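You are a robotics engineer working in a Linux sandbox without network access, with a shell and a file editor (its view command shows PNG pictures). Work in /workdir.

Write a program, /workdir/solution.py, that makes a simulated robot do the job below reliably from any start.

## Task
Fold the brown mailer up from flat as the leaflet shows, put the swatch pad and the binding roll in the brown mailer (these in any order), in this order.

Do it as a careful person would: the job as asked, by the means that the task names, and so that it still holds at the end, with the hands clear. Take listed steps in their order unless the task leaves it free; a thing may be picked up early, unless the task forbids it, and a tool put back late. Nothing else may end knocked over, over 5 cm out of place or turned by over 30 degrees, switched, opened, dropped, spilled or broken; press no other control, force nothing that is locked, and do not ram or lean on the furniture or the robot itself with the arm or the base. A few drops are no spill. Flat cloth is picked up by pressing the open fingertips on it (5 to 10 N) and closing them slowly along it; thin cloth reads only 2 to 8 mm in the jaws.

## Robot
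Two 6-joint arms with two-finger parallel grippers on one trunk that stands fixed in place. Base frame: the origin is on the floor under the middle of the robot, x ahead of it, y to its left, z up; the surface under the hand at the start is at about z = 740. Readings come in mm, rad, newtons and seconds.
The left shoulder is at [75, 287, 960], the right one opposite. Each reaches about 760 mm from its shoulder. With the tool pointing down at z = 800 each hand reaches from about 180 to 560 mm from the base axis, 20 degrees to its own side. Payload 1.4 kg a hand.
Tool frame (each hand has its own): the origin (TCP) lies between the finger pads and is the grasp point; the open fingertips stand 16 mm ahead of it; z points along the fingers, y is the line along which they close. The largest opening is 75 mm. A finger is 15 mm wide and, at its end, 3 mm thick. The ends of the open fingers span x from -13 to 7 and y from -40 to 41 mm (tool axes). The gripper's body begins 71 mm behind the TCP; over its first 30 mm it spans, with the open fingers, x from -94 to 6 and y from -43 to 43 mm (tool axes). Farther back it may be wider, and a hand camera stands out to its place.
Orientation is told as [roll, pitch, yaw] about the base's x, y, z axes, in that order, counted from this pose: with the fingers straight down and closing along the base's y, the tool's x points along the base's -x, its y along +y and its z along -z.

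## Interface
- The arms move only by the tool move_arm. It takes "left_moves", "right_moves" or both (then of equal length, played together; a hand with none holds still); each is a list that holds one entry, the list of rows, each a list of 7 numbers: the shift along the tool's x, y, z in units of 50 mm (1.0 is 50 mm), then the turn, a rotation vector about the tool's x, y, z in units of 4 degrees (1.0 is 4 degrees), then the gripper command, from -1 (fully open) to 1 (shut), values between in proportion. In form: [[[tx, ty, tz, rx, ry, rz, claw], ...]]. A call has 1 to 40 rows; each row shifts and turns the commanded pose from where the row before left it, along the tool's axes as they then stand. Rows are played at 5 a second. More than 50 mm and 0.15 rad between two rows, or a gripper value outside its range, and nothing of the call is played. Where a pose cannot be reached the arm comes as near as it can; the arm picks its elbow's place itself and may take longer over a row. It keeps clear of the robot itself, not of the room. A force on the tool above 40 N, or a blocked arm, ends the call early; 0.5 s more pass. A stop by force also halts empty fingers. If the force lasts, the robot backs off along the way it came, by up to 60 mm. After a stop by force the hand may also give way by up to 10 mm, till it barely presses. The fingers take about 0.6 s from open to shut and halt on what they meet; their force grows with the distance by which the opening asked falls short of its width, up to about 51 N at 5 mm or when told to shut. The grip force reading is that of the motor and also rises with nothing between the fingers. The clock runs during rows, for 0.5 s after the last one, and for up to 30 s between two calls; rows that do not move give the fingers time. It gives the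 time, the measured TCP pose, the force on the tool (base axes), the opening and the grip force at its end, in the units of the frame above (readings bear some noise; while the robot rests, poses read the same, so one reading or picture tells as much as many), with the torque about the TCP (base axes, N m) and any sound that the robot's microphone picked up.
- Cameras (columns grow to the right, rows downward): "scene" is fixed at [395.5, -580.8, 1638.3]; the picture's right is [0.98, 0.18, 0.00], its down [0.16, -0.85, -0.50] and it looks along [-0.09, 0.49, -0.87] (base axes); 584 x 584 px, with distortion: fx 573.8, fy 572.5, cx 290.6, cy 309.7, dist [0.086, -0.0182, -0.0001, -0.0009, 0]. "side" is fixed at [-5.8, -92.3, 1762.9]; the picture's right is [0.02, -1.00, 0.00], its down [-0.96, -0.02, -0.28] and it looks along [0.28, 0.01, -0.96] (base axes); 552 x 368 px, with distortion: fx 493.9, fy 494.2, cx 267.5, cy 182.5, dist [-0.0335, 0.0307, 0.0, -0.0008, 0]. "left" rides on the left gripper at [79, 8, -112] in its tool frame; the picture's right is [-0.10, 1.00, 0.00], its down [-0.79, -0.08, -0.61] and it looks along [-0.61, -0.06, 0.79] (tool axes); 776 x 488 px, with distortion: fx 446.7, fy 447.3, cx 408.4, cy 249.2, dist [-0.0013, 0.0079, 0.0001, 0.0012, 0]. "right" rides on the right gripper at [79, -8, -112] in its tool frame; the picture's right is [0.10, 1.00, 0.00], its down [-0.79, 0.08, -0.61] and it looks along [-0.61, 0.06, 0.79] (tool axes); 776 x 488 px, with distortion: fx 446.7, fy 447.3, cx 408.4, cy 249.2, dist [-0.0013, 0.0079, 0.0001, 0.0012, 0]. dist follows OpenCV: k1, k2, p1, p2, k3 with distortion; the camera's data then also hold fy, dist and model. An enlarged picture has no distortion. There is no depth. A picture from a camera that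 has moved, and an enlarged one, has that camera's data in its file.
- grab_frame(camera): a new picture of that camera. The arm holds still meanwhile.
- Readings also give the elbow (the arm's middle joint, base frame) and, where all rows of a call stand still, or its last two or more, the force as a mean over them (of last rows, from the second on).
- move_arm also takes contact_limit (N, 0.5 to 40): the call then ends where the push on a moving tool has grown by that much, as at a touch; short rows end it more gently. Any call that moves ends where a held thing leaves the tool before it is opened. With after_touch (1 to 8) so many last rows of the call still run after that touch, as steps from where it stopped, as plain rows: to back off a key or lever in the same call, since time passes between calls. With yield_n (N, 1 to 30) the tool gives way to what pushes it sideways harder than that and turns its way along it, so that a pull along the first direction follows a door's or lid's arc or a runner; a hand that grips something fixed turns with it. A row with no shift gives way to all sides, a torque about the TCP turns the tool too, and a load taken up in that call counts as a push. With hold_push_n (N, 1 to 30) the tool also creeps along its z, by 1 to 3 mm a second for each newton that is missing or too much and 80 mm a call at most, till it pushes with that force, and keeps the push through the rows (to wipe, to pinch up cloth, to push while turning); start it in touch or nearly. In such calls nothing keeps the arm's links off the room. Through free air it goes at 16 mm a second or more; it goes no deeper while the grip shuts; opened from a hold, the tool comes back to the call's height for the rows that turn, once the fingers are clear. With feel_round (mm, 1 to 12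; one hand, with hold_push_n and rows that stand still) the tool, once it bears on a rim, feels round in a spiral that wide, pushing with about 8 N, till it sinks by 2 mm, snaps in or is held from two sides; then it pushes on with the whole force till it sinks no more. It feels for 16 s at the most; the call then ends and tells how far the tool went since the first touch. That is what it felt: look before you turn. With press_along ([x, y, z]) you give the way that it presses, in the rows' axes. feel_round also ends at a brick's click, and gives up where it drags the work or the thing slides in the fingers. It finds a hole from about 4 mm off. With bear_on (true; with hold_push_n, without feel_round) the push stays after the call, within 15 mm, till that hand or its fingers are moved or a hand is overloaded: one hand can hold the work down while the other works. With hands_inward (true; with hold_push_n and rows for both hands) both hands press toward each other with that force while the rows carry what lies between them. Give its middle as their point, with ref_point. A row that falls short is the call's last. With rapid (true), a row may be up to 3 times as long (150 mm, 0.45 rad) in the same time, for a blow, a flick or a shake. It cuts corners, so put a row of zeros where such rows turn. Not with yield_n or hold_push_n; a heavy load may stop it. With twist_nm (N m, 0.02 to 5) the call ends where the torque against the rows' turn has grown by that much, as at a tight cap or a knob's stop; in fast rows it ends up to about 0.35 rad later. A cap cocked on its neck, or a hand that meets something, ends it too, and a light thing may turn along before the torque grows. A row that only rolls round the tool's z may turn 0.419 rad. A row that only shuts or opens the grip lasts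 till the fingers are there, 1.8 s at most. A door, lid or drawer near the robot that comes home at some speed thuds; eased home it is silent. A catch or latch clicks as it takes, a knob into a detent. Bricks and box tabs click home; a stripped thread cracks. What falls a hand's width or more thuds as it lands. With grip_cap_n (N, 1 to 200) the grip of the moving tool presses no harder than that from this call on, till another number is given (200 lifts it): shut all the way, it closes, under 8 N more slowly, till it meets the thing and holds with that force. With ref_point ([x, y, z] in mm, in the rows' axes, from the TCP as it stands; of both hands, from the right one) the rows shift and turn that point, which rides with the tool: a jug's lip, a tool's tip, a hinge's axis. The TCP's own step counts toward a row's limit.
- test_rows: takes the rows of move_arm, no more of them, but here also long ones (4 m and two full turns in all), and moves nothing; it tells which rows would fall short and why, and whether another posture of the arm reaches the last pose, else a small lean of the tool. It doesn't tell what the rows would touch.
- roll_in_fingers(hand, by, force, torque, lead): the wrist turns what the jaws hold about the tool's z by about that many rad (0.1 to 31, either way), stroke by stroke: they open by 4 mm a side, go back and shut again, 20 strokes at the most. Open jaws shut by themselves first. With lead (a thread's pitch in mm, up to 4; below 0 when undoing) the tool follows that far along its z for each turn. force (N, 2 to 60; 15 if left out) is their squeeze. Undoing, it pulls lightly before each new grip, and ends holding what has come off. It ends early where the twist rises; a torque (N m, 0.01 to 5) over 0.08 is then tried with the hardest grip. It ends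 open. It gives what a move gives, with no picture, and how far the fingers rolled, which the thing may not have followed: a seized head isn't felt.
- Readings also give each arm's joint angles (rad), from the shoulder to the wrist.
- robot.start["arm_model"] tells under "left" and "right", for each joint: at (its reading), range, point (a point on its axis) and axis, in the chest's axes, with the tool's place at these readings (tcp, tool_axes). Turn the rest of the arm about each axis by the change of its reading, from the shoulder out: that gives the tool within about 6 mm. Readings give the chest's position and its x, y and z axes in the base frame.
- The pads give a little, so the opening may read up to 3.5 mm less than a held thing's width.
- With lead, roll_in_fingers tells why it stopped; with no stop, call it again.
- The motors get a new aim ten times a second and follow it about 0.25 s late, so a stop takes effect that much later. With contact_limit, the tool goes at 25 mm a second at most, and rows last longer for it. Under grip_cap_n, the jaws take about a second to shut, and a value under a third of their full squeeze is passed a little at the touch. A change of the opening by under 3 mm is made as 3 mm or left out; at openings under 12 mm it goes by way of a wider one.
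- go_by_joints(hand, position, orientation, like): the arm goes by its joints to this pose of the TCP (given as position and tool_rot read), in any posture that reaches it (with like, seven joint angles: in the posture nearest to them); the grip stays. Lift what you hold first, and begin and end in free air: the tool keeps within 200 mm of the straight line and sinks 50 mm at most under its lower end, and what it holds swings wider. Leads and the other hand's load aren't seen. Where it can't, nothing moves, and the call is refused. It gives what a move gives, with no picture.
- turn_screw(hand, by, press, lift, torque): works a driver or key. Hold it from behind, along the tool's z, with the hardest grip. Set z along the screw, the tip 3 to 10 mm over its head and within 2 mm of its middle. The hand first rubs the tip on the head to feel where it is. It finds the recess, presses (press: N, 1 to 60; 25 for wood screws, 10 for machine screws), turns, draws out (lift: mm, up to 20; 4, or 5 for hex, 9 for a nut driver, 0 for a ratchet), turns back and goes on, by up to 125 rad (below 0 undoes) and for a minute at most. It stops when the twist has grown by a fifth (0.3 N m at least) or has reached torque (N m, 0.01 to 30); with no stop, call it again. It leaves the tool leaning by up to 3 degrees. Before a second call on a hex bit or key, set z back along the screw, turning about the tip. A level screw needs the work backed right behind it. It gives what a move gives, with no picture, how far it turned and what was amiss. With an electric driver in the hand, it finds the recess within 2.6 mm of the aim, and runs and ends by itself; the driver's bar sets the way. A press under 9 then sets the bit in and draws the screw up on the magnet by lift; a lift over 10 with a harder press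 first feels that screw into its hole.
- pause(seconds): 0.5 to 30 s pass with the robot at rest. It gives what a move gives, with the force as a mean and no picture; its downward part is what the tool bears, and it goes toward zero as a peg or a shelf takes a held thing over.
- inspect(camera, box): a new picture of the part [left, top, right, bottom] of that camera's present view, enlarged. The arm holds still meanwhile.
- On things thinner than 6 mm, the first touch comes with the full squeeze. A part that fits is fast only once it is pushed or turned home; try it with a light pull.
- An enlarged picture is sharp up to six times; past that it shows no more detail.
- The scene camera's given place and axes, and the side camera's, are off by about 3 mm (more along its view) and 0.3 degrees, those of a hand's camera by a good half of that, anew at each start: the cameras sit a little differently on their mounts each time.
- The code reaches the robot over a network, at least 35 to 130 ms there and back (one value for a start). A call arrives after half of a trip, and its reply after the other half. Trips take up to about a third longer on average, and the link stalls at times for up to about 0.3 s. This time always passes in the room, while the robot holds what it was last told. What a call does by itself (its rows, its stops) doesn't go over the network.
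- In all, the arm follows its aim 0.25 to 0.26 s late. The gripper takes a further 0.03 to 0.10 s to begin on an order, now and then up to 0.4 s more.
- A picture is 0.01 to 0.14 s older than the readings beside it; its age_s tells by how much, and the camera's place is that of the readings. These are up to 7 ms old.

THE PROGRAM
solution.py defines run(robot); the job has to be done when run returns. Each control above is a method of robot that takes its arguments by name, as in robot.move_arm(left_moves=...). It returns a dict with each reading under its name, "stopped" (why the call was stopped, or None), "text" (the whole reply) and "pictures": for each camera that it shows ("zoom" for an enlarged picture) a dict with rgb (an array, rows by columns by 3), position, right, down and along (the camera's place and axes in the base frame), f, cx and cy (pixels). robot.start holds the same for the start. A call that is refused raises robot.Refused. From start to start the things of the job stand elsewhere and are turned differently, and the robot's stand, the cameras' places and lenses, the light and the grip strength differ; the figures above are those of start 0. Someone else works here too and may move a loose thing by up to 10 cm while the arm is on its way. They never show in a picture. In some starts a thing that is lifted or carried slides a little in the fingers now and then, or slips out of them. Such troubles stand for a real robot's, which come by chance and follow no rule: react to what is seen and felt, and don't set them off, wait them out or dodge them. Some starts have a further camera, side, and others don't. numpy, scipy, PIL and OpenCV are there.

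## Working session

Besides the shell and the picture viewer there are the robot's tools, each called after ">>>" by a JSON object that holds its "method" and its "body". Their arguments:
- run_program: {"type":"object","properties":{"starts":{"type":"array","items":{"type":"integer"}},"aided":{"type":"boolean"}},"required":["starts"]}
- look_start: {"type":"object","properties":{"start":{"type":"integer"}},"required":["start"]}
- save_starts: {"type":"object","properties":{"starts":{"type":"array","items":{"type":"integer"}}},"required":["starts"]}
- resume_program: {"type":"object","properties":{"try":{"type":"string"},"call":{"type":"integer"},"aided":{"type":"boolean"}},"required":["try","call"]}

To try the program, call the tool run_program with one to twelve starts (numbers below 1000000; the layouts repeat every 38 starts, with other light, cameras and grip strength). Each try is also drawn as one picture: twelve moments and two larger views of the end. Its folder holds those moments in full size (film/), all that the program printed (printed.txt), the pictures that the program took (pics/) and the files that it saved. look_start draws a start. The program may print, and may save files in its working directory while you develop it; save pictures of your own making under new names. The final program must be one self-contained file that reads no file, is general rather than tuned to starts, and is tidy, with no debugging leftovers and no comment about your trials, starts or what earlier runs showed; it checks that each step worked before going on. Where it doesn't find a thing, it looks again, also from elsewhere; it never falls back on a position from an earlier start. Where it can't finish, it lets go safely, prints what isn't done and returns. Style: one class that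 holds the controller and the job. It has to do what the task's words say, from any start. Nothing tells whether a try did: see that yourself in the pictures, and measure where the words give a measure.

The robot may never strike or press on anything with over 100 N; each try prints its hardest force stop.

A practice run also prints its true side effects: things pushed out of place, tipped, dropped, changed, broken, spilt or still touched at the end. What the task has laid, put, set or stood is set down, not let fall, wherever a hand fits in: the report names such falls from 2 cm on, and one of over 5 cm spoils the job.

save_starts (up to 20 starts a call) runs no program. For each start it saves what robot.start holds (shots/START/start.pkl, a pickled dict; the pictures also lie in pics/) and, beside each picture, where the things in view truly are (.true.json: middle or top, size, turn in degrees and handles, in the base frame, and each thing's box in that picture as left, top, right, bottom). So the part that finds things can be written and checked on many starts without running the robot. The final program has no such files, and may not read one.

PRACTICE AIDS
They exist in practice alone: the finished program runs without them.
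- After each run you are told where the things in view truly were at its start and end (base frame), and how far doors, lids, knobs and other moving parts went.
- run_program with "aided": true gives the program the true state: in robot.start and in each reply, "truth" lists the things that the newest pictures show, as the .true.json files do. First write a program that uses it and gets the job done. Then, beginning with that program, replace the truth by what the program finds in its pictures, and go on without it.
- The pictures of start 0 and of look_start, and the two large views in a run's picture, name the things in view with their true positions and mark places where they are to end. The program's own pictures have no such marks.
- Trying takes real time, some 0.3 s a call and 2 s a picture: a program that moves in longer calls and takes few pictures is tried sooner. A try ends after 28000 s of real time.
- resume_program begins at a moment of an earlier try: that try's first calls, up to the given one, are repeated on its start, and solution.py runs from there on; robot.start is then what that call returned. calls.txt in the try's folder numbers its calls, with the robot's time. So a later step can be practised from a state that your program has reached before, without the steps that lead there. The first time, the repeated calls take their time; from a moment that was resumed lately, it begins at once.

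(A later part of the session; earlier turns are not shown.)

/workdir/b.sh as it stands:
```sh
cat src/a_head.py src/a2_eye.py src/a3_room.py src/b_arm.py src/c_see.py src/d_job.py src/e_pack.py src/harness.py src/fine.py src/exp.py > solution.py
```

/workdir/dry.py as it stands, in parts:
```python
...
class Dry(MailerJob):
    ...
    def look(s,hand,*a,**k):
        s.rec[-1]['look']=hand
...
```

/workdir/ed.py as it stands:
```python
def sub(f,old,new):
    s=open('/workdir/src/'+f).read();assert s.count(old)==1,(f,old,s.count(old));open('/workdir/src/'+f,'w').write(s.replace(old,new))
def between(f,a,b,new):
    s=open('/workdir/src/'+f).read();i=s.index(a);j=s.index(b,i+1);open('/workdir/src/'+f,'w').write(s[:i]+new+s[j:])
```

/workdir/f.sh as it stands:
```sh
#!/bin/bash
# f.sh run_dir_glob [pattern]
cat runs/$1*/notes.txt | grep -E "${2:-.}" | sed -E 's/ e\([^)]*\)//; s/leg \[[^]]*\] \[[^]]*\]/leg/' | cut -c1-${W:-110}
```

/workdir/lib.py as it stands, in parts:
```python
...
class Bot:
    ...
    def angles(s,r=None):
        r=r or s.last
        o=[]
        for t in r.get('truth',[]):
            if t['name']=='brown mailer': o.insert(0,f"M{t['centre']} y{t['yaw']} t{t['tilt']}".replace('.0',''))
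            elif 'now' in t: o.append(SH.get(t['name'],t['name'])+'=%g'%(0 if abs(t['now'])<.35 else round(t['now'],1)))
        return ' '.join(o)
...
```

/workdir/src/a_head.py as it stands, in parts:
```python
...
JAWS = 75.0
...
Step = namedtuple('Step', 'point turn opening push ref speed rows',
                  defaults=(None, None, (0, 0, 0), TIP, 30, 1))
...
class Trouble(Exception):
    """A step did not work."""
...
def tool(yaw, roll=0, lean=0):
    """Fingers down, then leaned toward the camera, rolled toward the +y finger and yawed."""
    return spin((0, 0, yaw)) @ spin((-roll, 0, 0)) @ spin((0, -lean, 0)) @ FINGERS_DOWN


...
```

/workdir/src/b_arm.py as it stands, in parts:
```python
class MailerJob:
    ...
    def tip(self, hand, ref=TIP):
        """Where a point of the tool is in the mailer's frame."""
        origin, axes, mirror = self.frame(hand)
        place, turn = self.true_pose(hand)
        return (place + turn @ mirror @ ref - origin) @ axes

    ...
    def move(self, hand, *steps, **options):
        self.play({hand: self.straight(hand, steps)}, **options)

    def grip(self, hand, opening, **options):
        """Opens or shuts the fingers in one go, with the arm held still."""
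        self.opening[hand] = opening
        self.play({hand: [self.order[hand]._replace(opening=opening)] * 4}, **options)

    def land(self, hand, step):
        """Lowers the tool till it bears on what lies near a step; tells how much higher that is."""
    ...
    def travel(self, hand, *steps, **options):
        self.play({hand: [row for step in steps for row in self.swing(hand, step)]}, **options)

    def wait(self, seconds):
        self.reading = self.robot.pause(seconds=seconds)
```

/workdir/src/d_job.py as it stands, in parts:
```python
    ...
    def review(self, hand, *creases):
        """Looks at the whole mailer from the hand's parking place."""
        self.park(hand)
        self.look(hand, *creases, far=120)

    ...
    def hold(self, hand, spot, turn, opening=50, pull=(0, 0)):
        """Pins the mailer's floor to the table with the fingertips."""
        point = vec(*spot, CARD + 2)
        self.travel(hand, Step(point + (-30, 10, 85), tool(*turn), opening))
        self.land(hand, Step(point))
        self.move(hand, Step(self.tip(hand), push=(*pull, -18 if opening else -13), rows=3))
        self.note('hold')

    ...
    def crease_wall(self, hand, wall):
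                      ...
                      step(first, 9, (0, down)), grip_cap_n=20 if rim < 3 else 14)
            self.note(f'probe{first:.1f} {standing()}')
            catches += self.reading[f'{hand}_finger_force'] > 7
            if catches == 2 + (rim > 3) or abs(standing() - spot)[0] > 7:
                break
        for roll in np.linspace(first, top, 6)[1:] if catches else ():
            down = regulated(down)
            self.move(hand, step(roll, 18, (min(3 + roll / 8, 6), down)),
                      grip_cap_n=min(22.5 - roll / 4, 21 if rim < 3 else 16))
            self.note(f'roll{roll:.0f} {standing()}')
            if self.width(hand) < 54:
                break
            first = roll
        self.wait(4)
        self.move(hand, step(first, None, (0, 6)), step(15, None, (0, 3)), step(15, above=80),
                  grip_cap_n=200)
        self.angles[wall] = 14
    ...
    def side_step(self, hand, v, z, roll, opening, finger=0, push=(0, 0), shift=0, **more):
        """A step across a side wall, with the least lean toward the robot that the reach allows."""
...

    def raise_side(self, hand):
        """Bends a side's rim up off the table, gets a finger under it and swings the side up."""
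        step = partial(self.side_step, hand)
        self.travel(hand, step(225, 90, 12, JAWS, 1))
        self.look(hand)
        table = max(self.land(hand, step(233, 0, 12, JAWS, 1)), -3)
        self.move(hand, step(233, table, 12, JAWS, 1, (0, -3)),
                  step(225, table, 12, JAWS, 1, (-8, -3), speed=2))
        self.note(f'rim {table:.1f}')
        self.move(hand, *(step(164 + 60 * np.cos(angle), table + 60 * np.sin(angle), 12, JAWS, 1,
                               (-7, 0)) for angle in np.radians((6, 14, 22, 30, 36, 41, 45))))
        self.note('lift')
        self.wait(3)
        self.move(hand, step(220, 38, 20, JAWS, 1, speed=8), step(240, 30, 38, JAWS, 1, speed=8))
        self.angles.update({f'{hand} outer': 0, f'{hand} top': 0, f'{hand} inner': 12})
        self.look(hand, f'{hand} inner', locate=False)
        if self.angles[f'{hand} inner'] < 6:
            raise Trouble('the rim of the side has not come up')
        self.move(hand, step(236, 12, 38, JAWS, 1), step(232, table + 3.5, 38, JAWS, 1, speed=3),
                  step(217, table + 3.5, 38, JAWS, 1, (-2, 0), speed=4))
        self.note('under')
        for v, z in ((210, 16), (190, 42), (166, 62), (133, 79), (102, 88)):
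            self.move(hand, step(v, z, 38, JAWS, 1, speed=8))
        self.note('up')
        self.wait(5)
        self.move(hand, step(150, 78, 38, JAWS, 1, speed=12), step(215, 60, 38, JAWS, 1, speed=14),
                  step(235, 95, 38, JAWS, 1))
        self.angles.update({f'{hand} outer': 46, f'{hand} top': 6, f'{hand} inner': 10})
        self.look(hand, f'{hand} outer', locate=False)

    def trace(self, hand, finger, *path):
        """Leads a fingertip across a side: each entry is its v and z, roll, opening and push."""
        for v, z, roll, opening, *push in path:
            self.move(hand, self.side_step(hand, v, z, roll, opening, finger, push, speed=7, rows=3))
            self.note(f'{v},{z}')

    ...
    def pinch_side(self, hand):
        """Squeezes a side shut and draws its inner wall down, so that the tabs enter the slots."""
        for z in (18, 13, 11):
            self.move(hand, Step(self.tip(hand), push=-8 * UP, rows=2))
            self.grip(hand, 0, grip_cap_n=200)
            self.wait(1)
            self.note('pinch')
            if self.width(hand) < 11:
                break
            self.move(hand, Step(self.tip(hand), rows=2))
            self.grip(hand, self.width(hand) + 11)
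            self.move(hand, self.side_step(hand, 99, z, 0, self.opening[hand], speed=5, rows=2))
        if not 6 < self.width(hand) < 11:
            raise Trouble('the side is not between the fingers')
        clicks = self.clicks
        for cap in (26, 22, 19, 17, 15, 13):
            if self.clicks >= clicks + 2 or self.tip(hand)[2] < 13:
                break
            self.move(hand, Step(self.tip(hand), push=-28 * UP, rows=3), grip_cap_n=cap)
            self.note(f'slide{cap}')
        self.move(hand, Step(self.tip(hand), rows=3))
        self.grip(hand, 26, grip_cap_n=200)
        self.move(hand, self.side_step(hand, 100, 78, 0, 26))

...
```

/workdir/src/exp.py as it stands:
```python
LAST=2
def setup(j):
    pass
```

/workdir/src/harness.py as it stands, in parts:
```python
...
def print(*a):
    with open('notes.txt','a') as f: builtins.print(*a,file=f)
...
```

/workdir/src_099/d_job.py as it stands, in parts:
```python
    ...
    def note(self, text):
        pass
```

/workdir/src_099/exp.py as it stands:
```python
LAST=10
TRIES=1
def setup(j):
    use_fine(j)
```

```bash
cd /workdir; W=130 ./f.sh 109_start31
```

```text
resumed /workdir/runs/104_start31/states.pkl 2
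== stage 2 at 94.6
[98] look0 n60 a0.94 : l(-87,74,88) F(-1,1,1) g75/0  M[-1 -7  0] 
[101] down 2 [-56.5  63.1   3.1]: l(-94,63,5) F(1,-1,18) g75/0  M[-1 -7  0] 
[106] down 2 [-52.6  64.6   2.6]: l(-90,65,5) F(-1,0,20) g75/0  M[-1 -7  0] 
[108] probe2.5 [-54.2  66.1   2.1]: l(-84,66,3) F(1,0,24) g59/0  M[-2 -7  0] 
[110] probe1.3 [-55.1  65.5   2.3]: l(-85,66,3) F(0,-1,25) g60/0  M[-3 -7  0] 
[113] probe0.1 [-56.1  66.3   1.8]: l(-86,66,2) F(0,0,24) g59/0  M[-3 -7  0] 
[116] TROUBLE a move ended early (stopped in row 7 (left hand): the force on the tool passed its limit at 40 N (the readings are f
[122] look1 n190 a0.97 front:-0/0: l(-68,228,149) F(2,0,0) g59/0   
[122] RETRY front: l(-68,228,149) F(2,0,0) g59/0   
[125] look2 n64 a0.97 : l(-89,66,85) F(-1,1,0) g74/0   
[128] down 2 [-57.2  67.6   1.6]: l(-94,67,4) F(-1,0,26) g74/0   
[133] down 2 [-53.8  66.5   1.5]: l(-91,66,4) F(-1,0,27) g74/0   
[136] probe2.5 [-55.8  67.1   1.1]: l(-85,67,3) F(0,-1,30) g59/0   
[138] probe1.3 [-56.5  67.    1.1]: l(-86,67,2) F(1,-2,27) g59/0  M[-3  0  0] 
[140] probe0.1 [-57.6  66.5   1.3]: l(-87,66,2) F(-1,-2,27) g59/0  M[-4  0  0] 
[143] probe-1.1 [-58.6  66.3   0.8]: l(-89,66,1) F(1,-2,27) g60/4  M[-4  0  0] 
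[145] probe-2.3 [-57.   67.2   0. ]: l(-93,67,0) F(-4,-2,28) g72/16  M[-4  0  0] 
[148] probe-3.5 [-57.7  67.9  -1.4]: l(-93,68,-2) F(-3,-3,29) g71/17  M[-4  0  0] 
[150] roll4 [-56.3  68.    1.7]: l(-92,68,6) F(-5,-2,28) g71/18 front=10 M[-4  0  0] 
[151] roll11 [-56.5  69.2   0.7]: l(-91,69,9) F(-5,-1,32) g70/18 front=19 M[-4  0  0] 
[153] roll18 [-57.4  69.3   2.8]: l(-90,69,15) F(-3,-3,34) g69/15 front=28 M[-4  0  0] 
[155] roll26 [-57.2  69.2   5.3]: l(-87,69,21) F(-3,-3,30) g67/11 front=37 M[-4  0  0] 
[157] roll33 [-62.5  69.7   6.6]: l(-87,69,24) F(-5,-1,29) g60/8 front=41  
[166] look3 n232 a0.97 front:16/18: l(-73,223,146) F(-3,1,-1) g75/0 front=18  
[170] look4 n79 a0.95 : l(82,115,83) F(-3,2,0) g75/0   
[173] down 2 [ 43.6 115.3   2.2]: l(81,116,3) F(0,-1,28) g75/0   
[177] down 2 [ 48.6 114.4   2.4]: l(86,115,3) F(2,-1,29) g75/0   
[180] probe2.5 [ 47.9 115.3   2.3]: l(77,116,2) F(0,-3,29) g59/0   
[182] probe1.3 [ 46.6 114.    2.1]: l(80,114,2) F(2,-1,29) g67/16   
[184] probe0.1 [ 46.6 114.7   2.3]: l(80,115,1) F(3,-1,30) g67/16   
[186] roll7 [ 46.2 112.9   0.2]: l(79,113,3) F(4,-1,28) g67/17 back=9 Lbe=2  
[188] roll14 [ 45.2 112.3  -1.9]: l(77,113,4) F(5,-2,32) g66/16 back=17 Lbe=8  
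[189] roll21 [ 45.3 111.8  -2.3]: l(76,112,8) F(5,-2,32) g65/11 back=25  UP3 
[191] roll28 [ 46.4 112.7  -2.3]: l(75,113,11) F(4,-1,30) g63/10 back=34 Lbe=10  UP3 
[193] roll35 [ 57.9 109.    0.6]: l(80,110,16) F(6,0,26) g53/8 back=38 Lo=2  UP3 
[200] look5 n50 a0.92 back:12/12: l(71,112,85) F(2,-2,0) g74/0 back=12 Lo=0 Lbe=0  
== stage 3 at 204.1
```

```bash
cd /workdir; cat > e1_.py <<'EOF'
from ed import *
sub('d_job.py','min(22.5 - roll / 4, 21 if rim < 3 else 16)','min(22.5 - roll / 3, 21 if rim < 3 else 16)')
between('d_job.py','    def raise_side(self, hand):','    def trace(', '''    def raise_side(self, hand):
        """Presses a finger against a side's rim till it buckles up, and swings the side up."""
        def step(v, z, roll, *push, **more):
            return self.side_step(hand, v, z, roll, JAWS, 1, push or (0, 0), **more)

        self.travel(hand, step(225, 90, 12))
        self.look(hand)
        table = max(self.land(hand, step(236, 0, 12)), -3)
        self.move(hand, step(236, table, 12, 0, -8), step(225, table, 12, -11, -9, speed=2))
        self.note(f'rim {table:.1f}')
        for v, z, *more in ((225, 4, 12, -10, 0), (223, 12, 12, -9, 0), (219, 22, 14, -8, 0),
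                            (211, 33, 18, -6, 0), (200, 42, 24, -4, 0), (186, 50, 31, -2, 0)):
            self.move(hand, step(v, table + z, *more, rows=2))
            self.note(f'lift{z}')
        self.move(hand, *(step(v, z, 38, speed=8) for v, z in ((166, 62), (133, 79), (102, 88))))
        self.note('up')
        self.wait(5)
        self.move(hand, step(150, 78, 38, speed=12), step(215, 60, 38, speed=14), step(235, 95, 38))
        self.angles.update({f'{hand} outer': 43, f'{hand} top': 14, f'{hand} inner': 8})
        self.review(hand, f'{hand} outer')

''')
EOF
python3 e1_.py; rm -f runs/109_start31/states.pkl; printf 'LAST=9\ndef setup(j):\n    pass\n' > src/exp.py; sh b.sh; python3 smoke.py 104_start7 8;  python3 smoke.py 104_start7 10; cat src/a2_eye.py | sed -n '/^def read_mailer/,/^def /p'
```

```text
def read_mailer(view, pose, angles, creases):
    """Fits the mailer's pose and crease angles to a view; these creases may lie anywhere."""
    loose = {name: 3 for name, angle in angles.items() if angle}
    fit = align(view, pose, angles, (0.25, 1), (4, 1.5), {**loose, **dict.fromkeys(creases, 8)},
                (16, 8, 4))
    if len(fit.edges.chosen) > 25:
        pose = fit.pose
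    for crease in creases:
        angles = {**angles, crease: seek_angle(view, pose, angles, crease)}
    if not creases:
        return fit
    return align(view, pose, angles, (0.25, 1), (3, 1), {**loose, **dict.fromkeys(creases, 4)},
                 (8, 4))

Traceback (most recent call last):
  File "/workdir/smoke.py", line 4, in <module>
    R=sys.argv[1].split('_');d=os.path.abspath(glob.glob(f'runs/{int(R[0]):03d}_'+('start'+R[1] if R[1:] else '*'))[0]);S=pickle.load(open(d+'/states.pkl','rb'))[int(sys.argv[2])]
                                               ~~~~~~~~~~~~~~~~~~~~~~~~~~~~~~~~~~~~~~~~~~~~~~~~~~~~~~~~~~~~~~~~~~~~^^^
IndexError: list index out of range
Traceback (most recent call last):
  File "/workdir/smoke.py", line 4, in <module>
    R=sys.argv[1].split('_');d=os.path.abspath(glob.glob(f'runs/{int(R[0]):03d}_'+('start'+R[1] if R[1:] else '*'))[0]);S=pickle.load(open(d+'/states.pkl','rb'))[int(sys.argv[2])]
                                               ~~~~~~~~~~~~~~~~~~~~~~~~~~~~~~~~~~~~~~~~~~~~~~~~~~~~~~~~~~~~~~~~~~~~^^^
IndexError: list index out of range
```

```bash
cd /workdir; python3 smoke.py 104_7 8 | tail -2;  python3 smoke.py 104_7 10 | tail -2
```

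```text
resume 104_start7 [['254', '542.1'], ['255', '542.1']]
ok 0 s, 68 chars
resume 104_start7 [['348', '692.8'], ['349', '692.9']]
```

>>> {"method": "resume_program", "body": {"try": "104_start7", "call": 254, "aided": true}}

```text
start 7: the program ran to its end; ended at 814 s after 202 calls; force stops 0; side effects: mailer is still touched; picture: runs/110_start7/film.png
truly, at the start (base frame, mm): brown mailer middle [434.0, 243.0, 741.0], turned -45.0 degrees; swatch pad middle [412.0, -35.0, 752.0], turned -41.0 degrees; brown mailer inside top [437.0, 246.0, 743.0], turned -45.0 degrees; binding roll middle [292.0, -22.0, 756.0], turned -62.0 degrees; brown mailer left front ear middle [278.0, 268.0, 741.0], turned to -0.0 degrees (shut 90.0, open 0.0); brown mailer front wall middle [369.0, 177.0, 741.0], turned to 0.0 degrees (shut 90.0, open 0.0); brown mailer left outer wall middle [340.0, 336.0, 741.0], turned to 0.0 degrees (shut 90.0, open 0.0); brown mailer left wall top middle [317.0, 359.0, 741.0], turned to 0.0 degrees (shut 90.0, open 0.0); brown mailer left inner wall middle [294.0, 381.0, 741.0], turned to 0.0 degrees (shut 90.0, open 0.0); tray middle [389.0, -235.0, 767.0], turned -90.0 degrees; brown mailer left back ear middle [408.0, 398.0, 741.0], turned to 0.0 degrees (shut 90.0, open 0.0); brown mailer back wall middle [500.0, 309.0, 741.0], turned to -0.0 degrees (shut 90.0, open 0.0); cloth middle [380.0, -579.0, 741.0], its own corners [[245.0, -392.0, 741.0], [246.0, -752.0, 742.0], [506.0, -761.0, 741.0], [506.0, -401.0, 741.0]], 100% lying open; brown mailer right front ear middle [461.0, 87.0, 741.0], turned to -0.0 degrees (shut 90.0, open 0.0); green tag middle [555.0, -420.0, 780.0], turned -90.0 degrees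; brown mailer right outer wall middle [528.0, 149.0, 741.0], turned to 0.0 degrees (shut 90.0, open 0.0)
truly, at the end (base frame, mm): brown mailer middle [400.0, 211.0, 741.0], turned -69.0 degrees; swatch pad middle [537.0, -92.0, 752.0], turned 3.0 degrees; brown mailer inside top [404.0, 212.0, 743.0], turned -69.0 degrees; binding roll middle [292.0, -22.0, 756.0], turned -62.0 degrees; brown mailer right back ear middle [471.0, 132.0, 771.0], turned to 90.3 degrees (shut 90.0, open 0.0); brown mailer back wall middle [462.0, 235.0, 771.0], turned to 86.2 degrees (shut 90.0, open 0.0); brown mailer right front ear middle [400.0, 104.0, 773.0], turned to 90.6 degrees (shut 90.0, open 0.0); brown mailer front wall middle [337.0, 186.0, 770.0], turned to 82.8 degrees (shut 90.0, open 0.0); brown mailer right outer wall middle [449.0, 88.0, 742.0], turned to 0.1 degrees (shut 90.0, open 0.0); brown mailer right wall top middle [461.0, 57.0, 742.0], turned to -0.0 degrees (shut 90.0, open 0.0); brown mailer lid middle [468.0, 238.0, 862.0], turned to -1.0 degrees (shut 90.0, open 0.0); brown mailer right lid wing middle [510.0, 132.0, 863.0], turned to 0.2 degrees (shut 90.0, open 0.0); brown mailer left back ear middle [398.0, 320.0, 771.0], turned to 84.9 degrees (shut 90.0, open 0.0); brown mailer left front ear middle [328.0, 289.0, 773.0], turned to 91.2 degrees (shut 90.0, open 0.0); brown mailer right inner wall middle [472.0, 28.0, 742.0], turned to -0.1 degrees (shut 90.0, open 0.0); brown mailer left wall top middle [349.0, 341.0, 791.0], turned to 36.1 degrees (shut 90.0, open 0.0)
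truly, parts that move: brown mailer left front ear turns from 90 (shut) to 0 (open) degrees: -0 at the start, -7.8 to 152.6 on the way, 91.2 at the end; brown mailer front wall turns from 90 (shut) to 0 (open) degrees: 0 at the start, 0 to 138.5 on the way, 82.8 at the end; brown mailer left outer wall turns from 90 (shut) to 0 (open) degrees: 0 at the start, -0.1 to 91.5 on the way, 51.7 at the end; brown mailer left wall top turns from 90 (shut) to 0 (open) degrees: 0 at the start, 0 to 63.4 on the way, 36.1 at the end; brown mailer left inner wall turns from 90 (shut) to 0 (open) degrees: 0 at the start, -0.2 to 127.4 on the way, 72.8 at the end; brown mailer left back ear turns from 90 (shut) to 0 (open) degrees: 0 at the start, -39.9 to 154.9 on the way, 84.9 at the end; brown mailer back wall turns from 90 (shut) to 0 (open) degrees: -0 at the start, -0 to 149.6 on the way, 86.2 at the end; brown mailer right front ear turns from 90 (shut) to 0 (open) degrees: -0 at the start, -7.8 to 152.1 on the way, 90.6 at the end
```

```bash
cd /workdir; W=130 ./f.sh 110_start7
```

```text
resumed /workdir/runs/104_start7/states.pkl 8
== stage 8 at 543.1
[545] look0 n54 a0.86 : l(-16,191,102) F(2,0,0) g74/0 Lfe=91 front=83 Lbe=93 back=78 Rfe=91 Rbe=90  
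[553] rim 1.3: l(-13,191,12) F(1,11,8) g75/2   
[554] lift4: l(-13,190,15) F(0,8,0) g75/2 Lo=2  
[555] lift12: l(-13,189,22) F(0,9,0) g75/1 Lt=3 Li=3  
[556] lift22: l(-14,187,33) F(-2,7,2) g75/1 Lt=8 Li=8  
[557] lift33: l(-13,182,46) F(0,6,0) g75/2 Lt=14 Li=13  
[558] lift42: l(-13,174,57) F(-1,5,2) g75/2 Lo=-0 Lt=22 Li=21  
[559] lift50: l(-14,166,68) F(-2,8,7) g75/1 Li=32  
[562] up: l(-15,74,114) F(2,1,0) g74/0 Lt=6  
[573] look1 n178 a0.97 Lo:4/0: l(-69,221,151) F(2,1,0) g74/0   
[573] RETRY left outer: l(-69,221,151) F(2,1,0) g74/0   
[575] look2 n43 a0.91 : l(-11,191,101) F(2,0,0) g74/0  M[-2  2 -2] 
[584] rim 0.9: l(-18,164,16) F(-1,1,2) g75/0 Lt=9 Li=38 M[-2  2 -2] 
[585] lift4: l(-18,164,21) F(0,0,-1) g75/0 Lo=2 M[-2  2 -2] 
[586] lift12: l(-17,163,28) F(0,0,-2) g75/0 Lo=4 M[-2  2 -2] 
[587] lift22: l(-16,163,39) F(1,0,-2) g75/0 Lo=6 M[-2  2 -2] 
[588] lift33: l(-16,161,52) F(-1,1,0) g75/0 Lo=7 Lt=11 Li=42 M[-2  2 -2] 
[589] lift42: l(-16,158,63) F(2,2,-3) g75/0 Lo=8 M[-2  2 -2] 
[590] lift50: l(-16,152,73) F(-1,0,-1) g75/0 Lo=12 Lt=13 Li=47 M[-2  2 -2] 
[593] up: l(-15,76,112) F(-1,2,0) g75/0 Lo=57 Lt=19 Li=66 M[-1  2 -2] 
[604] look3 n157 a0.78 Lo:32/30: l(-72,217,152) F(2,0,0) g74/0 Lo=30 Lt=8 Li=35  
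== stage 9 at 603.8
[610] 160,64: l(-14,164,63) F(1,1,-1) g13/0 Lo=37 Lt=10 Li=42  
[612] 128,82: l(-15,132,81) F(0,0,0) g13/0 Lo=60 Lt=12 Li=46  
[613] 101,89: l(-15,103,90) F(2,2,0) g13/0 Lo=76  
[614] 86,85: l(-15,88,87) F(0,2,0) g13/0 Lo=84 Lt=14 Li=51  
[615] 76,77: l(-15,79,79) F(-2,2,2) g13/0 Lo=88 Lt=16 Li=60  
[616] 93,75: l(-15,99,77) F(-1,0,2) g13/0 Lo=70 Lt=19 Li=74  
[618] 107,68: l(-15,116,68) F(1,-1,2) g13/0 Lo=51 Li=91  
[619] 119,58: l(-15,130,59) F(0,0,6) g13/0 Lo=35 Li=102 Lbe=89  
[620] 129,47: l(-15,139,48) F(0,1,4) g13/0 Lo=22 Li=112 Lbe=81 back=82  
[626] held: l(-15,139,48) F(0,0,2) g13/0 Li=114  
[627] 145,62: l(-14,152,63) F(-2,0,1) g13/0 Lo=26 Lt=12 Li=88  
[629] 175,70: l(-13,181,70) F(-2,-1,0) g13/0 Lo=32 Lt=8 Li=66  
[632] 150,66: l(-15,172,41) F(0,1,-1) g66/0 Lo=35  
[634] 122,74: l(-15,143,52) F(0,2,-1) g63/0 Lo=56 Li=71  
[636] 104,77: l(-15,121,58) F(1,1,0) g58/0 Lo=68 Lbe=85  
[637] 86,76: l(-15,101,63) F(1,2,0) g50/0 Lo=75 Lt=10 Li=76 Lbe=86  
[638] 68,70: l(-15,87,59) F(0,4,1) g45/1 Lfe=100 Lo=92 Lbe=98  
[640] 67,59: l(-15,86,53) F(1,2,0) g44/0 Lfe=98 Lt=13 Li=90  
[641] 69,43: l(-14,89,42) F(-1,3,5) g36/2 Lfe=97 Lt=16 Li=112 Lbe=96  
[643] 73,30: l(-14,91,32) F(-1,2,3) g32/1 Lfe=91 Li=127 Lbe=90  
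[644] brush: l(-14,97,29) F(1,-1,2) g20/5 Lt=36 Li=125  
[646] 85,23: l(-14,96,25) F(1,-1,2) g21/6   
[650] pinch: l(-14,101,23) F(2,2,4) g8/51 Lt=56 Li=123  
[651] slide26: l(-15,103,22) F(0,1,27) g8/26 Lt=59 Li=121  
[652] slide22: l(-16,105,20) F(0,0,28) g9/21   
[654] slide19: l(-16,105,19) F(-3,1,30) g9/21 Lt=61 Li=119  
[655] slide17: l(-12,103,16) F(0,-1,24) g9/16   
[656] slide15: l(-11,103,13) F(-1,0,24) g9/17 back=83  
[658] slide13: l(-11,103,10) F(0,1,20) g9/14   
[670] press14: l(-14,90,65) F(1,-2,15) g0/40 Lfe=105 front=84 Lo=55 Lt=37 Li=84 Lbe=104 back=85  
[671] press22: l(-14,88,64) F(-2,1,25) g0/38 Lt=35 Li=85  
[675] look4 n159 a0.91 : l(-68,217,149) F(0,0,-2) g0/39 Lfe=91 front=83 Lo=51 Li=73 Lbe=93  
[675] RETRY side: l(-68,217,149) F(0,0,-2) g0/39   
[680] 150,66: l(-16,172,40) F(1,2,0) g66/0   
[681] 122,74: l(-17,142,50) F(1,1,-1) g63/0   
[682] 104,77: l(-16,121,57) F(1,1,-1) g57/0   
[684] 86,76: l(-16,101,60) F(-2,1,1) g50/0 Lo=72  
[685] 68,70: l(-16,87,57) F(0,4,1) g45/1 Lo=91  
[687] 67,59: l(-16,88,50) F(-2,1,-1) g42/1 Lo=89 Li=76  
[689] 69,43: l(-16,89,39) F(1,3,0) g35/1 Lt=42 Li=93  
[690] 73,30: l(-16,90,31) F(-2,2,3) g31/1 Lo=90 Lt=46 Li=101  
[691] 85,23: l(-16,96,24) F(1,-1,0) g21/1 Lfe=90 Lt=51 Li=114 Lbe=90  
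[696] pinch: l(-17,100,21) F(-1,1,3) g8/34 Lt=58 Li=122  
[697] slide26: l(-19,103,19) F(-1,1,29) g8/34   
[698] slide22: l(-19,103,18) F(0,0,30) g8/34 Lt=60 Li=120  
[699] slide19: l(-20,104,18) F(-1,0,29) g8/34   
[700] slide17: l(-20,104,18) F(-2,0,34) g8/34   
[702] slide15: l(-20,104,18) F(-2,0,33) g8/34   
[703] slide13: l(-20,104,18) F(-2,0,33) g8/34   
[716] press14: l(-15,92,64) F(-1,-2,18) g0/40 Lfe=104 front=84 Lo=58 Lt=37 Li=83 Lbe=96  
[717] press22: l(-15,88,64) F(-2,0,24) g0/40 Lfe=108 Lo=60 Li=84 Lbe=100  
[720] look5 n162 a0.92 : l(-69,221,151) F(1,-1,0) g0/40 Lfe=91 front=83 Lo=52 Lt=35 Li=73 Lbe=93  
[720] RETRY side: l(-69,221,151) F(1,-1,0) g0/40   
[725] 150,66: l(-16,172,41) F(1,2,-1) g66/0   
[727] 122,74: l(-17,142,51) F(1,1,-1) g63/0   
[728] 104,77: l(-17,121,57) F(2,1,0) g57/0   
[730] 86,76: l(-17,102,60) F(1,1,0) g50/0 Lo=71  
[731] 68,70: l(-17,88,58) F(0,1,-2) g44/1 Lo=90  
[733] 67,59: l(-17,88,51) F(0,1,0) g41/1 Lo=88 Li=75  
[734] 69,43: l(-17,88,40) F(-1,2,4) g36/1 Lo=90 Lt=42 Li=90  
[736] 73,30: l(-16,90,30) F(3,0,0) g34/1 Lo=89 Lt=46 Li=101  
[738] 85,23: l(-16,96,25) F(-1,0,2) g22/1 Lfe=90 Lt=50 Li=112 Lbe=90  
[742] pinch: l(-17,100,23) F(0,1,2) g8/51 Lo=90 Lt=57 Li=123  
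[743] slide26: l(-18,103,22) F(-1,2,27) g8/27 Lt=59 Li=120  
[744] slide22: l(-20,103,20) F(-1,0,27) g9/21   
[746] slide19: l(-20,103,19) F(-2,-1,31) g9/21 Lt=61 Li=118  
[747] slide17: l(-16,101,17) F(0,0,23) g9/16   
[749] slide15: l(-16,101,15) F(-2,1,24) g9/16   
[750] slide13: l(-15,101,12) F(-1,1,22) g9/14 Lt=63 Li=117  
[763] press14: l(-15,94,65) F(-1,-1,17) g0/39 Lfe=99 Lo=56 Lt=37 Li=82  
[764] press22: l(-15,87,64) F(-1,0,20) g0/40 Lfe=108 front=86 Lo=61 Lbe=95  
[768] look6 n163 a0.92 : l(-69,220,150) F(1,0,-1) g0/40 Lfe=91 front=83 Lo=52 Li=73 Lbe=89  
[768] RETRY side: l(-69,220,150) F(1,0,-1) g0/40   
[773] 150,66: l(-16,172,42) F(-1,-1,1) g66/0   
[774] 122,74: l(-16,143,50) F(1,1,0) g66/0 Lt=36  
[776] 104,77: l(-16,121,57) F(1,1,-1) g59/0   
[777] 86,76: l(-17,102,60) F(0,2,1) g49/0 Lo=72  
[778] 68,70: l(-17,87,58) F(1,3,1) g46/0 Lo=90 Lbe=91  
[780] 67,59: l(-17,87,50) F(1,2,0) g43/1 Lo=88  
[781] 69,43: l(-17,89,39) F(2,3,2) g35/1 Lo=90 Lt=43 Li=91  
[783] 73,30: l(-16,90,31) F(-1,2,2) g32/1 Lt=47 Li=100  
[784] 85,23: l(-16,97,25) F(-1,-2,3) g21/1 Lfe=90 Lt=51 Li=113  
[788] pinch: l(-16,101,23) F(1,1,3) g8/39 Lt=57 Li=122  
[790] slide26: l(-18,103,21) F(-2,2,27) g8/26 Lt=59 Li=120  
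[791] slide22: l(-19,104,20) F(-1,0,30) g9/21   
[792] slide19: l(-19,103,20) F(-1,0,29) g9/21 Lt=61 Li=118  
[794] slide17: l(-15,101,18) F(1,0,23) g9/16   
[795] slide15: l(-14,101,16) F(-1,2,24) g9/16 Lt=63 Li=117  
[797] slide13: l(-14,101,13) F(-1,2,20) g9/14   
[809] press14: l(-15,93,65) F(0,-1,14) g0/39 Lfe=100 Lo=56 Lt=38 Li=82  
[810] press22: l(-15,89,64) F(-1,0,24) g0/39 Lfe=106 front=86 Lo=60 Li=83  
[814] look7 n162 a0.91 : l(-71,219,151) F(3,0,-1) g0/39 Lfe=91 front=83 Lo=52 Li=73 Lbe=85 back=86  
[814] RETRY side: l(-71,219,151) F(3,0,-1) g0/39   
EXC Trouble the tabs of the left side do not click home ['close_side:1334']
[814] end: l(-71,219,151) F(3,0,-1) g0/39   
[814] end: r(17,32,9) F(1,1,20) g50/0   
```

```bash
cd /workdir; rm -f runs/110_start7/states.pkl; cat > t82.py <<'EOF'
import numpy as np
from scipy.optimize import fsolve
Ls=np.array([58,6.7,57.])
def M(a,My): # mm N
    d=np.degrees(a)
    return np.where(d<15,My*d/15,My*(1+0.002*(d-15)))
for My in (130,170):
  for P in (4,5,6,7,8,10):
    x=np.array([.05,.03,.03,1.]);out=[]
    for z in range(5,75,5):
        def f(x):
            a,L=x[:3],x[3];c=np.cumsum(a);dv=(Ls*np.cos(c))[::-1].cumsum()[::-1];dz=(Ls*np.sin(c))[::-1].cumsum()[::-1]
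            m=P*dz+L*dv-M(a,My);m[0]+=max(-a[0],0)*1e5
            return np.r_[m,dz[0]-z]
        x=fsolve(f,x);a=np.degrees(x[:3]);v=103.3+(Ls*np.cos(np.cumsum(x[:3]))).sum()
        if z%10==0: out.append(f"z{z}:v{v:.0f} {a[0]:.0f}/{a[1]:.0f}/{a[2]:.0f} L{x[3]:.1f} f{a.sum()+np.degrees(np.arctan2(x[3],P)):.0f}")
    print(My,P,' | '.join(out[:6]))
EOF
python3 t82.py 2>/dev/null
```

```text
130 4 z10:v224 2/2/2 L-0.2 f5 | z20:v223 5/5/4 L-0.3 f10 | z30:v220 8/7/7 L-0.5 f15 | z40:v217 10/10/9 L-0.6 f20 | z50:v212 13/12/11 L-0.8 f25 | z60:v205 17/14/13 L-1.1 f29
130 5 z10:v224 2/3/2 L-0.3 f4 | z20:v223 4/5/5 L-0.5 f9 | z30:v220 7/8/8 L-0.8 f13 | z40:v216 9/11/10 L-1.1 f18 | z50:v211 11/14/13 L-1.4 f23 | z60:v208 13/15/15 L-1.5 f25
130 6 z10:v224 2/3/3 L-0.4 f4 | z20:v223 4/6/6 L-0.7 f8 | z30:v220 5/9/9 L-1.1 f13 | z40:v215 7/13/12 L-1.6 f17 | z50:v211 9/15/15 L-1.9 f21 | z60:v211 9/15/15 L-1.9 f21
130 7 z10:v224 1/3/3 L-0.5 f4 | z20:v222 3/7/7 L-1.0 f9 | z30:v219 4/11/11 L-1.5 f13 | z40:v214 5/15/15 L-2.1 f18 | z50:v214 5/15/15 L-2.1 f18 | z60:v214 5/15/15 L-2.1 f18
130 8 z10:v224 1/4/4 L-0.6 f4 | z20:v222 1/9/8 L-1.3 f9 | z30:v218 1/13/13 L-2.0 f14 | z40:v216 2/15/15 L-2.3 f16 | z50:v216 2/15/15 L-2.3 f16 | z60:v216 3/15/15 L-2.4 f16
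130 10 z10:v224 -0/5/5 L-0.9 f4 | z20:v222 -0/10/10 L-1.9 f8 | z30:v217 -0/15/15 L-3.1 f13 | z40:v210 -0/13/30 L-6.0 f12 | z50:v196 -0/7/53 L-12.6 f9 | z60:v183 -1/-5/81 L-27.3 f5
170 4 z10:v225 3/2/2 L-0.1 f6 | z20:v223 5/4/4 L-0.2 f11 | z30:v221 8/6/6 L-0.2 f17 | z40:v217 11/9/8 L-0.3 f23 | z50:v212 14/11/10 L-0.4 f30 | z60:v207 19/12/11 L-0.7 f32
170 5 z10:v225 3/2/2 L-0.2 f5 | z20:v223 5/5/4 L-0.4 f10 | z30:v220 8/7/7 L-0.5 f15 | z40:v217 10/9/9 L-0.7 f20 | z50:v212 13/12/11 L-0.9 f26 | z60:v206 17/14/13 L-1.3 f30
170 6 z10:v224 2/2/2 L-0.3 f4 | z20:v223 5/5/5 L-0.6 f9 | z30:v220 7/8/7 L-0.9 f14 | z40:v216 9/10/10 L-1.2 f19 | z50:v211 12/13/13 L-1.5 f24 | z60:v207 14/15/14 L-1.7 f27
170 7 z10:v224 2/3/3 L-0.4 f4 | z20:v223 4/6/5 L-0.8 f9 | z30:v220 6/8/8 L-1.2 f13 | z40:v216 8/11/11 L-1.6 f18 | z50:v210 11/15/14 L-2.1 f23 | z60:v210 11/15/14 L-2.2 f23
170 8 z10:v224 2/3/3 L-0.5 f4 | z20:v223 4/6/6 L-1.0 f8 | z30:v220 5/9/9 L-1.5 f13 | z40:v215 7/13/12 L-2.1 f17 | z50:v212 8/15/15 L-2.5 f20 | z60:v212 8/15/15 L-2.5 f20
170 10 z10:v224 1/4/4 L-0.7 f4 | z20:v222 2/8/8 L-1.5 f9 | z30:v219 2/12/12 L-2.4 f14 | z40:v216 3/15/15 L-2.9 f16 | z50:v216 3/15/15 L-2.9 f17 | z60:v216 3/15/15 L-2.9 f17
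```

```bash
cd /workdir; cat > e1_.py <<'EOF'
from ed import *
between('d_job.py','    def raise_side(self, hand):','    def trace(', '''    def raise_side(self, hand):
        """Bends a side up off the table by its rim, gets a finger under it and swings it up."""
        def step(v, z, roll, *push, **more):
            return self.side_step(hand, v, z, roll, JAWS, 1, push or (0, 0), **more)

        self.travel(hand, step(225, 90, 12))
        self.look(hand)
        table = max(self.land(hand, step(236, 0, 12)), -3)
        self.move(hand, step(236, table, 12, 0, -8), step(225, table, 12, -11, -9, speed=2))
        self.note(f'rim {table:.1f}')
        for v, z, push in ((225, 4, 9), (224, 12, 8), (222, 23, 7), (219, 34, 5.5), (215, 45, 4.5),
                           (209, 56, 4), (202, 67, 3.5), (194, 77, 3)):
            self.move(hand, step(v, table + z, 12, -push, 0, rows=2))
            self.note(f'lift{z}')
        self.wait(3)
        self.move(hand, step(220, 70, 20, speed=8), step(245, 40, 38, speed=12))
        self.note('free')
        table = self.land(hand, step(240, 0, 38))
        self.move(hand, step(238, table + 1.5, 38), step(217, table + 1.5, 38, -2, 0, speed=4))
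        self.note(f'under {table:.1f}')
        self.move(hand, *(step(v, z, 38, speed=8)
                          for v, z in ((210, 16), (190, 42), (166, 62), (133, 79), (102, 88))))
        self.note('up')
        self.wait(5)
        self.move(hand, step(150, 78, 38, speed=12), step(215, 60, 38, speed=14), step(235, 95, 38))
        self.angles.update({f'{hand} outer': 44, f'{hand} top': 10, f'{hand} inner': 4})
        self.review(hand, f'{hand} outer')

''')
EOF
python3 e1_.py; printf 'LAST=11\ndef setup(j):\n    pass\n' > src/exp.py; sh b.sh
```

```text
(no output)
```

>>> {"method": "resume_program", "body": {"try": "104_start7", "call": 254, "aided": true}}

```text
start 7: the program ran to its end; ended at 703 s after 119 calls; force stops 0; side effects: none; picture: runs/111_start7/film.png
truly, at the start (base frame, mm): brown mailer middle [434.0, 243.0, 741.0], turned -45.0 degrees; swatch pad middle [412.0, -35.0, 752.0], turned -41.0 degrees; brown mailer inside top [437.0, 246.0, 743.0], turned -45.0 degrees; binding roll middle [292.0, -22.0, 756.0], turned -62.0 degrees; brown mailer left front ear middle [278.0, 268.0, 741.0], turned to -0.0 degrees (shut 90.0, open 0.0); brown mailer front wall middle [369.0, 177.0, 741.0], turned to 0.0 degrees (shut 90.0, open 0.0); brown mailer left outer wall middle [340.0, 336.0, 741.0], turned to 0.0 degrees (shut 90.0, open 0.0); brown mailer left wall top middle [317.0, 359.0, 741.0], turned to 0.0 degrees (shut 90.0, open 0.0); brown mailer left inner wall middle [294.0, 381.0, 741.0], turned to 0.0 degrees (shut 90.0, open 0.0); tray middle [389.0, -235.0, 767.0], turned -90.0 degrees; brown mailer left back ear middle [408.0, 398.0, 741.0], turned to 0.0 degrees (shut 90.0, open 0.0); brown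 mailer back wall middle [500.0, 309.0, 741.0], turned to -0.0 degrees (shut 90.0, open 0.0); cloth middle [380.0, -579.0, 741.0], its own corners [[245.0, -392.0, 741.0], [246.0, -752.0, 742.0], [506.0, -761.0, 741.0], [506.0, -401.0, 741.0]], 100% lying open; brown mailer right front ear middle [461.0, 87.0, 741.0], turned to -0.0 degrees (shut 90.0, open 0.0); green tag middle [555.0, -420.0, 780.0], turned -90.0 degrees; brown mailer right outer wall middle [528.0, 149.0, 741.0], turned to 0.0 degrees (shut 90.0, open 0.0)
truly, at the end (base frame, mm): brown mailer middle [403.0, 211.0, 741.0], turned -69.0 degrees; swatch pad middle [537.0, -92.0, 752.0], turned 3.0 degrees; brown mailer inside top [407.0, 212.0, 743.0], turned -69.0 degrees; binding roll middle [292.0, -22.0, 756.0], turned -62.0 degrees; brown mailer left wall top middle [367.0, 304.0, 799.0], turned to 92.8 degrees (shut 90.0, open 0.0); brown mailer left front ear middle [333.0, 291.0, 770.0], turned to 89.5 degrees (shut 90.0, open 0.0); brown mailer front wall middle [342.0, 187.0, 770.0], turned to 87.8 degrees (shut 90.0, open 0.0); brown mailer left inner wall middle [368.0, 300.0, 771.0], turned to 86.5 degrees (shut 90.0, open 0.0); brown mailer left outer wall middle [365.0, 307.0, 771.0], turned to 89.5 degrees (shut 90.0, open 0.0); brown mailer left back ear middle [401.0, 317.0, 770.0], turned to 89.5 degrees (shut 90.0, open 0.0); brown mailer lid middle [468.0, 236.0, 862.0], turned to -1.5 degrees (shut 90.0, open 0.0); brown mailer left lid wing middle [427.0, 342.0, 864.0], turned to 1.0 degrees (shut 90.0, open 0.0); brown mailer back wall middle [464.0, 234.0, 771.0], turned to 88.0 degrees (shut 90.0, open 0.0); brown mailer tuck flap middle [473.0, 238.0, 949.0], turned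 to -0.0 degrees (shut 90.0, open 0.0); brown mailer right front ear middle [405.0, 105.0, 770.0], turned to 90.5 degrees (shut 90.0, open 0.0); brown mailer right back ear middle [473.0, 131.0, 770.0], turned to 90.2 degrees (shut 90.0, open 0.0)
truly, parts that move: brown mailer left front ear turns from 90 (shut) to 0 (open) degrees: -0 at the start, -0 to 104.4 on the way, 89.5 at the end; brown mailer front wall turns from 90 (shut) to 0 (open) degrees: 0 at the start, 0 to 87.8 on the way, 87.8 at the end; brown mailer left outer wall turns from 90 (shut) to 0 (open) degrees: 0 at the start, 0 to 91.9 on the way, 89.5 at the end; brown mailer left wall top turns from 90 (shut) to 0 (open) degrees: 0 at the start, -2 to 95.6 on the way, 92.8 at the end; brown mailer left inner wall turns from 90 (shut) to 0 (open) degrees: 0 at the start, -1.8 to 112.3 on the way, 86.5 at the end; brown mailer left back ear turns from 90 (shut) to 0 (open) degrees: 0 at the start, 0 to 97.9 on the way, 89.5 at the end; brown mailer back wall turns from 90 (shut) to 0 (open) degrees: -0 at the start, -0 to 88 on the way, 88 at the end; brown mailer right front ear turns from 90 (shut) to 0 (open) degrees: -0 at the start, -0 to 90.8 on the way, 90.5 at the end
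```

```bash
cd /workdir; W=110 ./f.sh 111_start7 | grep -v saw | head -120
```

```text
resumed /workdir/runs/104_start7/states.pkl 8
== stage 8 at 543.1
[545] look0 n51 a0.87 : l(-15,191,102) F(2,0,0) g74/0 Lfe=91 front=83 Lbe=93 back=78 Rfe=91 Rbe=90  
[553] rim 1.5: l(-13,190,12) F(-3,12,6) g75/2   
[554] lift4: l(-13,190,15) F(0,7,-1) g75/2 Lo=2  
[555] lift12: l(-14,189,23) F(1,6,-2) g75/2 Lt=3 Li=2  
[556] lift23: l(-14,187,33) F(0,7,-1) g75/2 Lo=5 Lt=6 Li=6  
[557] lift34: l(-14,183,45) F(0,5,-2) g75/2 Lo=8 Lt=9 Li=8  
[558] lift45: l(-14,179,55) F(0,4,0) g75/2 Lo=12 Lt=11  
[559] lift56: l(-14,173,66) F(-1,3,0) g75/1 Lo=16 Lt=13 Li=12  
[560] lift67: l(-14,166,77) F(-1,4,0) g75/2 Lo=21  
[561] lift77: l(-14,151,89) F(0,1,-1) g74/0 Lo=3 Lt=-2 Li=-1  
[567] free: l(-14,216,66) F(-1,0,-1) g74/0   
[574] under 2.1: l(-14,193,26) F(-1,6,2) g75/2   
[579] up: l(-13,74,113) F(0,1,1) g75/0 Lo=73 Lt=26 Li=27  
[590] look1 n144 a0.83 Lo:41/39: l(-69,222,150) F(1,0,-2) g74/0 Lo=39 Lt=14 Li=15  
== stage 9 at 590.0
[597] 160,64: l(-14,163,63) F(2,2,-1) g13/0 Lo=44  
[598] 128,82: l(-15,131,82) F(1,1,0) g13/0 Lo=69  
[600] 101,89: l(-16,104,88) F(1,1,-1) g13/0 Lo=86 Lt=16 Li=17  
[601] 86,85: l(-16,91,85) F(-1,3,1) g13/0 Lfe=95 Lo=91 Lt=24 Li=23  
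[602] 76,77: l(-15,83,77) F(0,2,2) g13/0 Lfe=104 Lt=35 Li=33 Lbe=98  
[603] 93,75: l(-15,96,76) F(-2,0,3) g13/0 Lfe=91 Lo=80 Lt=45 Li=35 Lbe=93  
[605] 107,68: l(-15,115,68) F(0,1,3) g13/0 Lo=57 Lt=68  
[606] 119,58: l(-15,129,58) F(-1,1,7) g13/0 Lo=39 Lt=84 Li=32 Lbe=86  
[607] 129,47: l(-16,141,47) F(-1,2,6) g13/0 Lo=22 Lt=95 Li=29 Lbe=78 back=85  
[613] held: l(-16,141,47) F(0,2,5) g13/0   
[614] 145,62: l(-15,152,61) F(-1,1,0) g13/0 Lo=35 Lt=65 Li=19  
[616] 175,70: l(-14,182,69) F(-1,1,0) g13/0 Lt=55 Li=17  
[619] 150,66: l(-15,173,41) F(1,1,-1) g66/0   
[621] 122,74: l(-15,143,51) F(1,1,-1) g63/0 Lo=55 Lt=57 Lbe=83  
[622] 104,77: l(-15,121,58) F(1,1,0) g57/0 Lo=66 Lt=60 Lbe=86  
[623] 86,76: l(-15,101,62) F(2,2,-1) g50/0 Lo=74 Lt=63 Li=19  
[624] 68,70: l(-16,88,59) F(0,4,1) g45/1 Lfe=94 Lo=91 Lbe=96  
[626] 67,59: l(-15,86,52) F(-1,1,1) g44/0 Lt=74 Li=24  
[627] 69,43: l(-15,88,41) F(-1,2,5) g37/1 Lt=84 Li=41  
[628] 73,30: l(-14,90,32) F(-3,2,4) g32/1 front=84 Lt=89 Li=55 Lbe=93  
[629] 85,23: l(-14,96,28) F(-1,0,10) g21/5 Lfe=92 Lt=90 Li=71  
[633] pinch: l(-13,100,28) F(-1,3,11) g9/34 Lfe=90 Lt=69 Li=111 Lbe=90  
[634] slide26: l(-14,103,28) F(-2,1,28) g9/33   
[636] slide22: l(-15,104,27) F(-2,0,28) g8/33   
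[637] slide19: l(-15,104,26) F(-1,-1,28) g8/34   
[638] slide17: l(-15,104,26) F(-2,-1,28) g9/33   
[639] slide15: l(-15,104,26) F(0,-2,28) g9/33   
[640] slide13: l(-15,104,26) F(-1,0,28) g9/34 Lt=70 Li=110  
[652] press14: l(-14,100,66) F(-1,1,17) g0/37   
[653] press22: l(-14,101,67) F(-1,1,25) g0/36   
[657] look2 n130 a0.91 : l(-69,223,149) F(1,1,-2) g0/36  M[0 3 0] 
[657] RETRY side: l(-69,223,149) F(1,1,-2) g0/36  M[0 3 0] 
[662] 150,66: l(-15,172,41) F(0,0,-1) g66/0  M[0 3 0] 
[664] 122,74: l(-15,142,52) F(1,1,0) g63/0  M[0 3 0] 
[665] 104,77: l(-17,121,58) F(1,2,0) g57/0  M[0 3 0] 
[666] 86,76: l(-17,100,63) F(2,1,-2) g50/0  M[0 3 0] 
[668] 68,70: l(-16,90,57) F(0,5,-1) g44/2 Lfe=94 Lt=55 Li=64 Lbe=95 M[0 3 0] 
[669] 67,59: l(-16,89,51) F(-1,2,0) g44/0 Lfe=91 front=83 Lbe=93 M[1 3 0] 
[670] 69,43: l(-16,91,40) F(-2,2,1) g36/0 Lt=61 Li=70 M[0 3 0] 
[672] 73,30: l(-15,92,31) F(1,0,1) g33/1 Lt=68 Li=78  
[673] 85,23: l(-15,99,26) F(0,0,3) g21/0 Lt=74 Li=91 M[1 3 0] 
[677] pinch: l(-15,103,24) F(1,2,4) g8/51 Lt=68 Li=112 Lbe=90  
[678] slide26: l(-15,105,23) F(-2,0,27) g9/27 Lt=71 Li=109  
[679] slide22: l(-15,106,21) F(-2,-1,26) g9/21 Lfe=90 Lt=80 Li=101  CLICKCLICK
[692] press14: l(-15,99,62) F(-1,1,17) g0/39 front=88 Lt=94 Li=87 back=88  
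[694] press22: l(-15,99,61) F(-1,1,26) g0/39   
[697] look3 n164 a0.93 : l(-70,217,147) F(1,0,-1) g0/39 lid=-2  
== stage 10 at 697.2
EXC TypeError 'NoneType' object is not subscriptable ['raise_right_side:1660', 'hold:1023', 'land:831', 'drawn
[703] end: l(-22,46,88) F(-1,1,0) g50/0   
[703] end: r(-70,218,151) F(0,0,0) g50/0   
```

```bash
cd /workdir; rm -f runs/111_start7/states.pkl; cat > e1_.py <<'EOF'
from ed import *
sub('d_job.py','''        for v, z, push in ((225, 4, 9), (224, 12, 8), (222, 23, 7), (219, 34, 5.5), (215, 45, 4.5),
                           (209, 56, 4), (202, 67, 3.5), (194, 77, 3)):
            self.move(hand, step(v, table + z, 12, -push, 0, rows=2))
            self.note(f'lift{z}')
        self.wait(3)
''','''        for v, z, push in ((225, 4, 9), (224, 12, 8), (222, 23, 7), (219, 34, 6), (215, 45, 5),
                           (209, 56, 4.5), (205, 63, 4), (200, 70, 4), (194, 77, 4)):
            self.move(hand, step(v, table + z, 12, -push, 0, rows=2 if z < 60 else 15))
            self.note(f'lift{z}')
''')
sub('d_job.py','''step(217, table + 1.5, 38, -2, 0, speed=4))
        self.note(f'under {table:.1f}')
''','''step(214, table + 1.5, 38, -2, 0, speed=4))
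        self.note(f'under {table:.1f}')
        if self.tip(hand, (0, JAWS / 2, 16))[1] > 219:
            self.move(hand, step(238, table + 3, 38, speed=6))
            raise Trouble('the finger does not get under the side')
''')
sub('d_job.py','''        self.land(hand, Step(point))
''','''        self.land(hand, Step(point, tool(*turn)))
''')
sub('d_job.py','''        clicks = self.clicks
        for cap in (26, 22, 19, 17, 15, 13):
''','''        clicks = self.clicks
        self.move(hand, Step(self.tip(hand), rows=2))
        self.grip(hand, 13)
        self.grip(hand, 0, grip_cap_n=26)
        self.note('regrip')
        for cap in (26, 22, 19, 17, 15, 13):
''')
EOF
python3 e1_.py; sh b.sh
```

```text
(no output)
```

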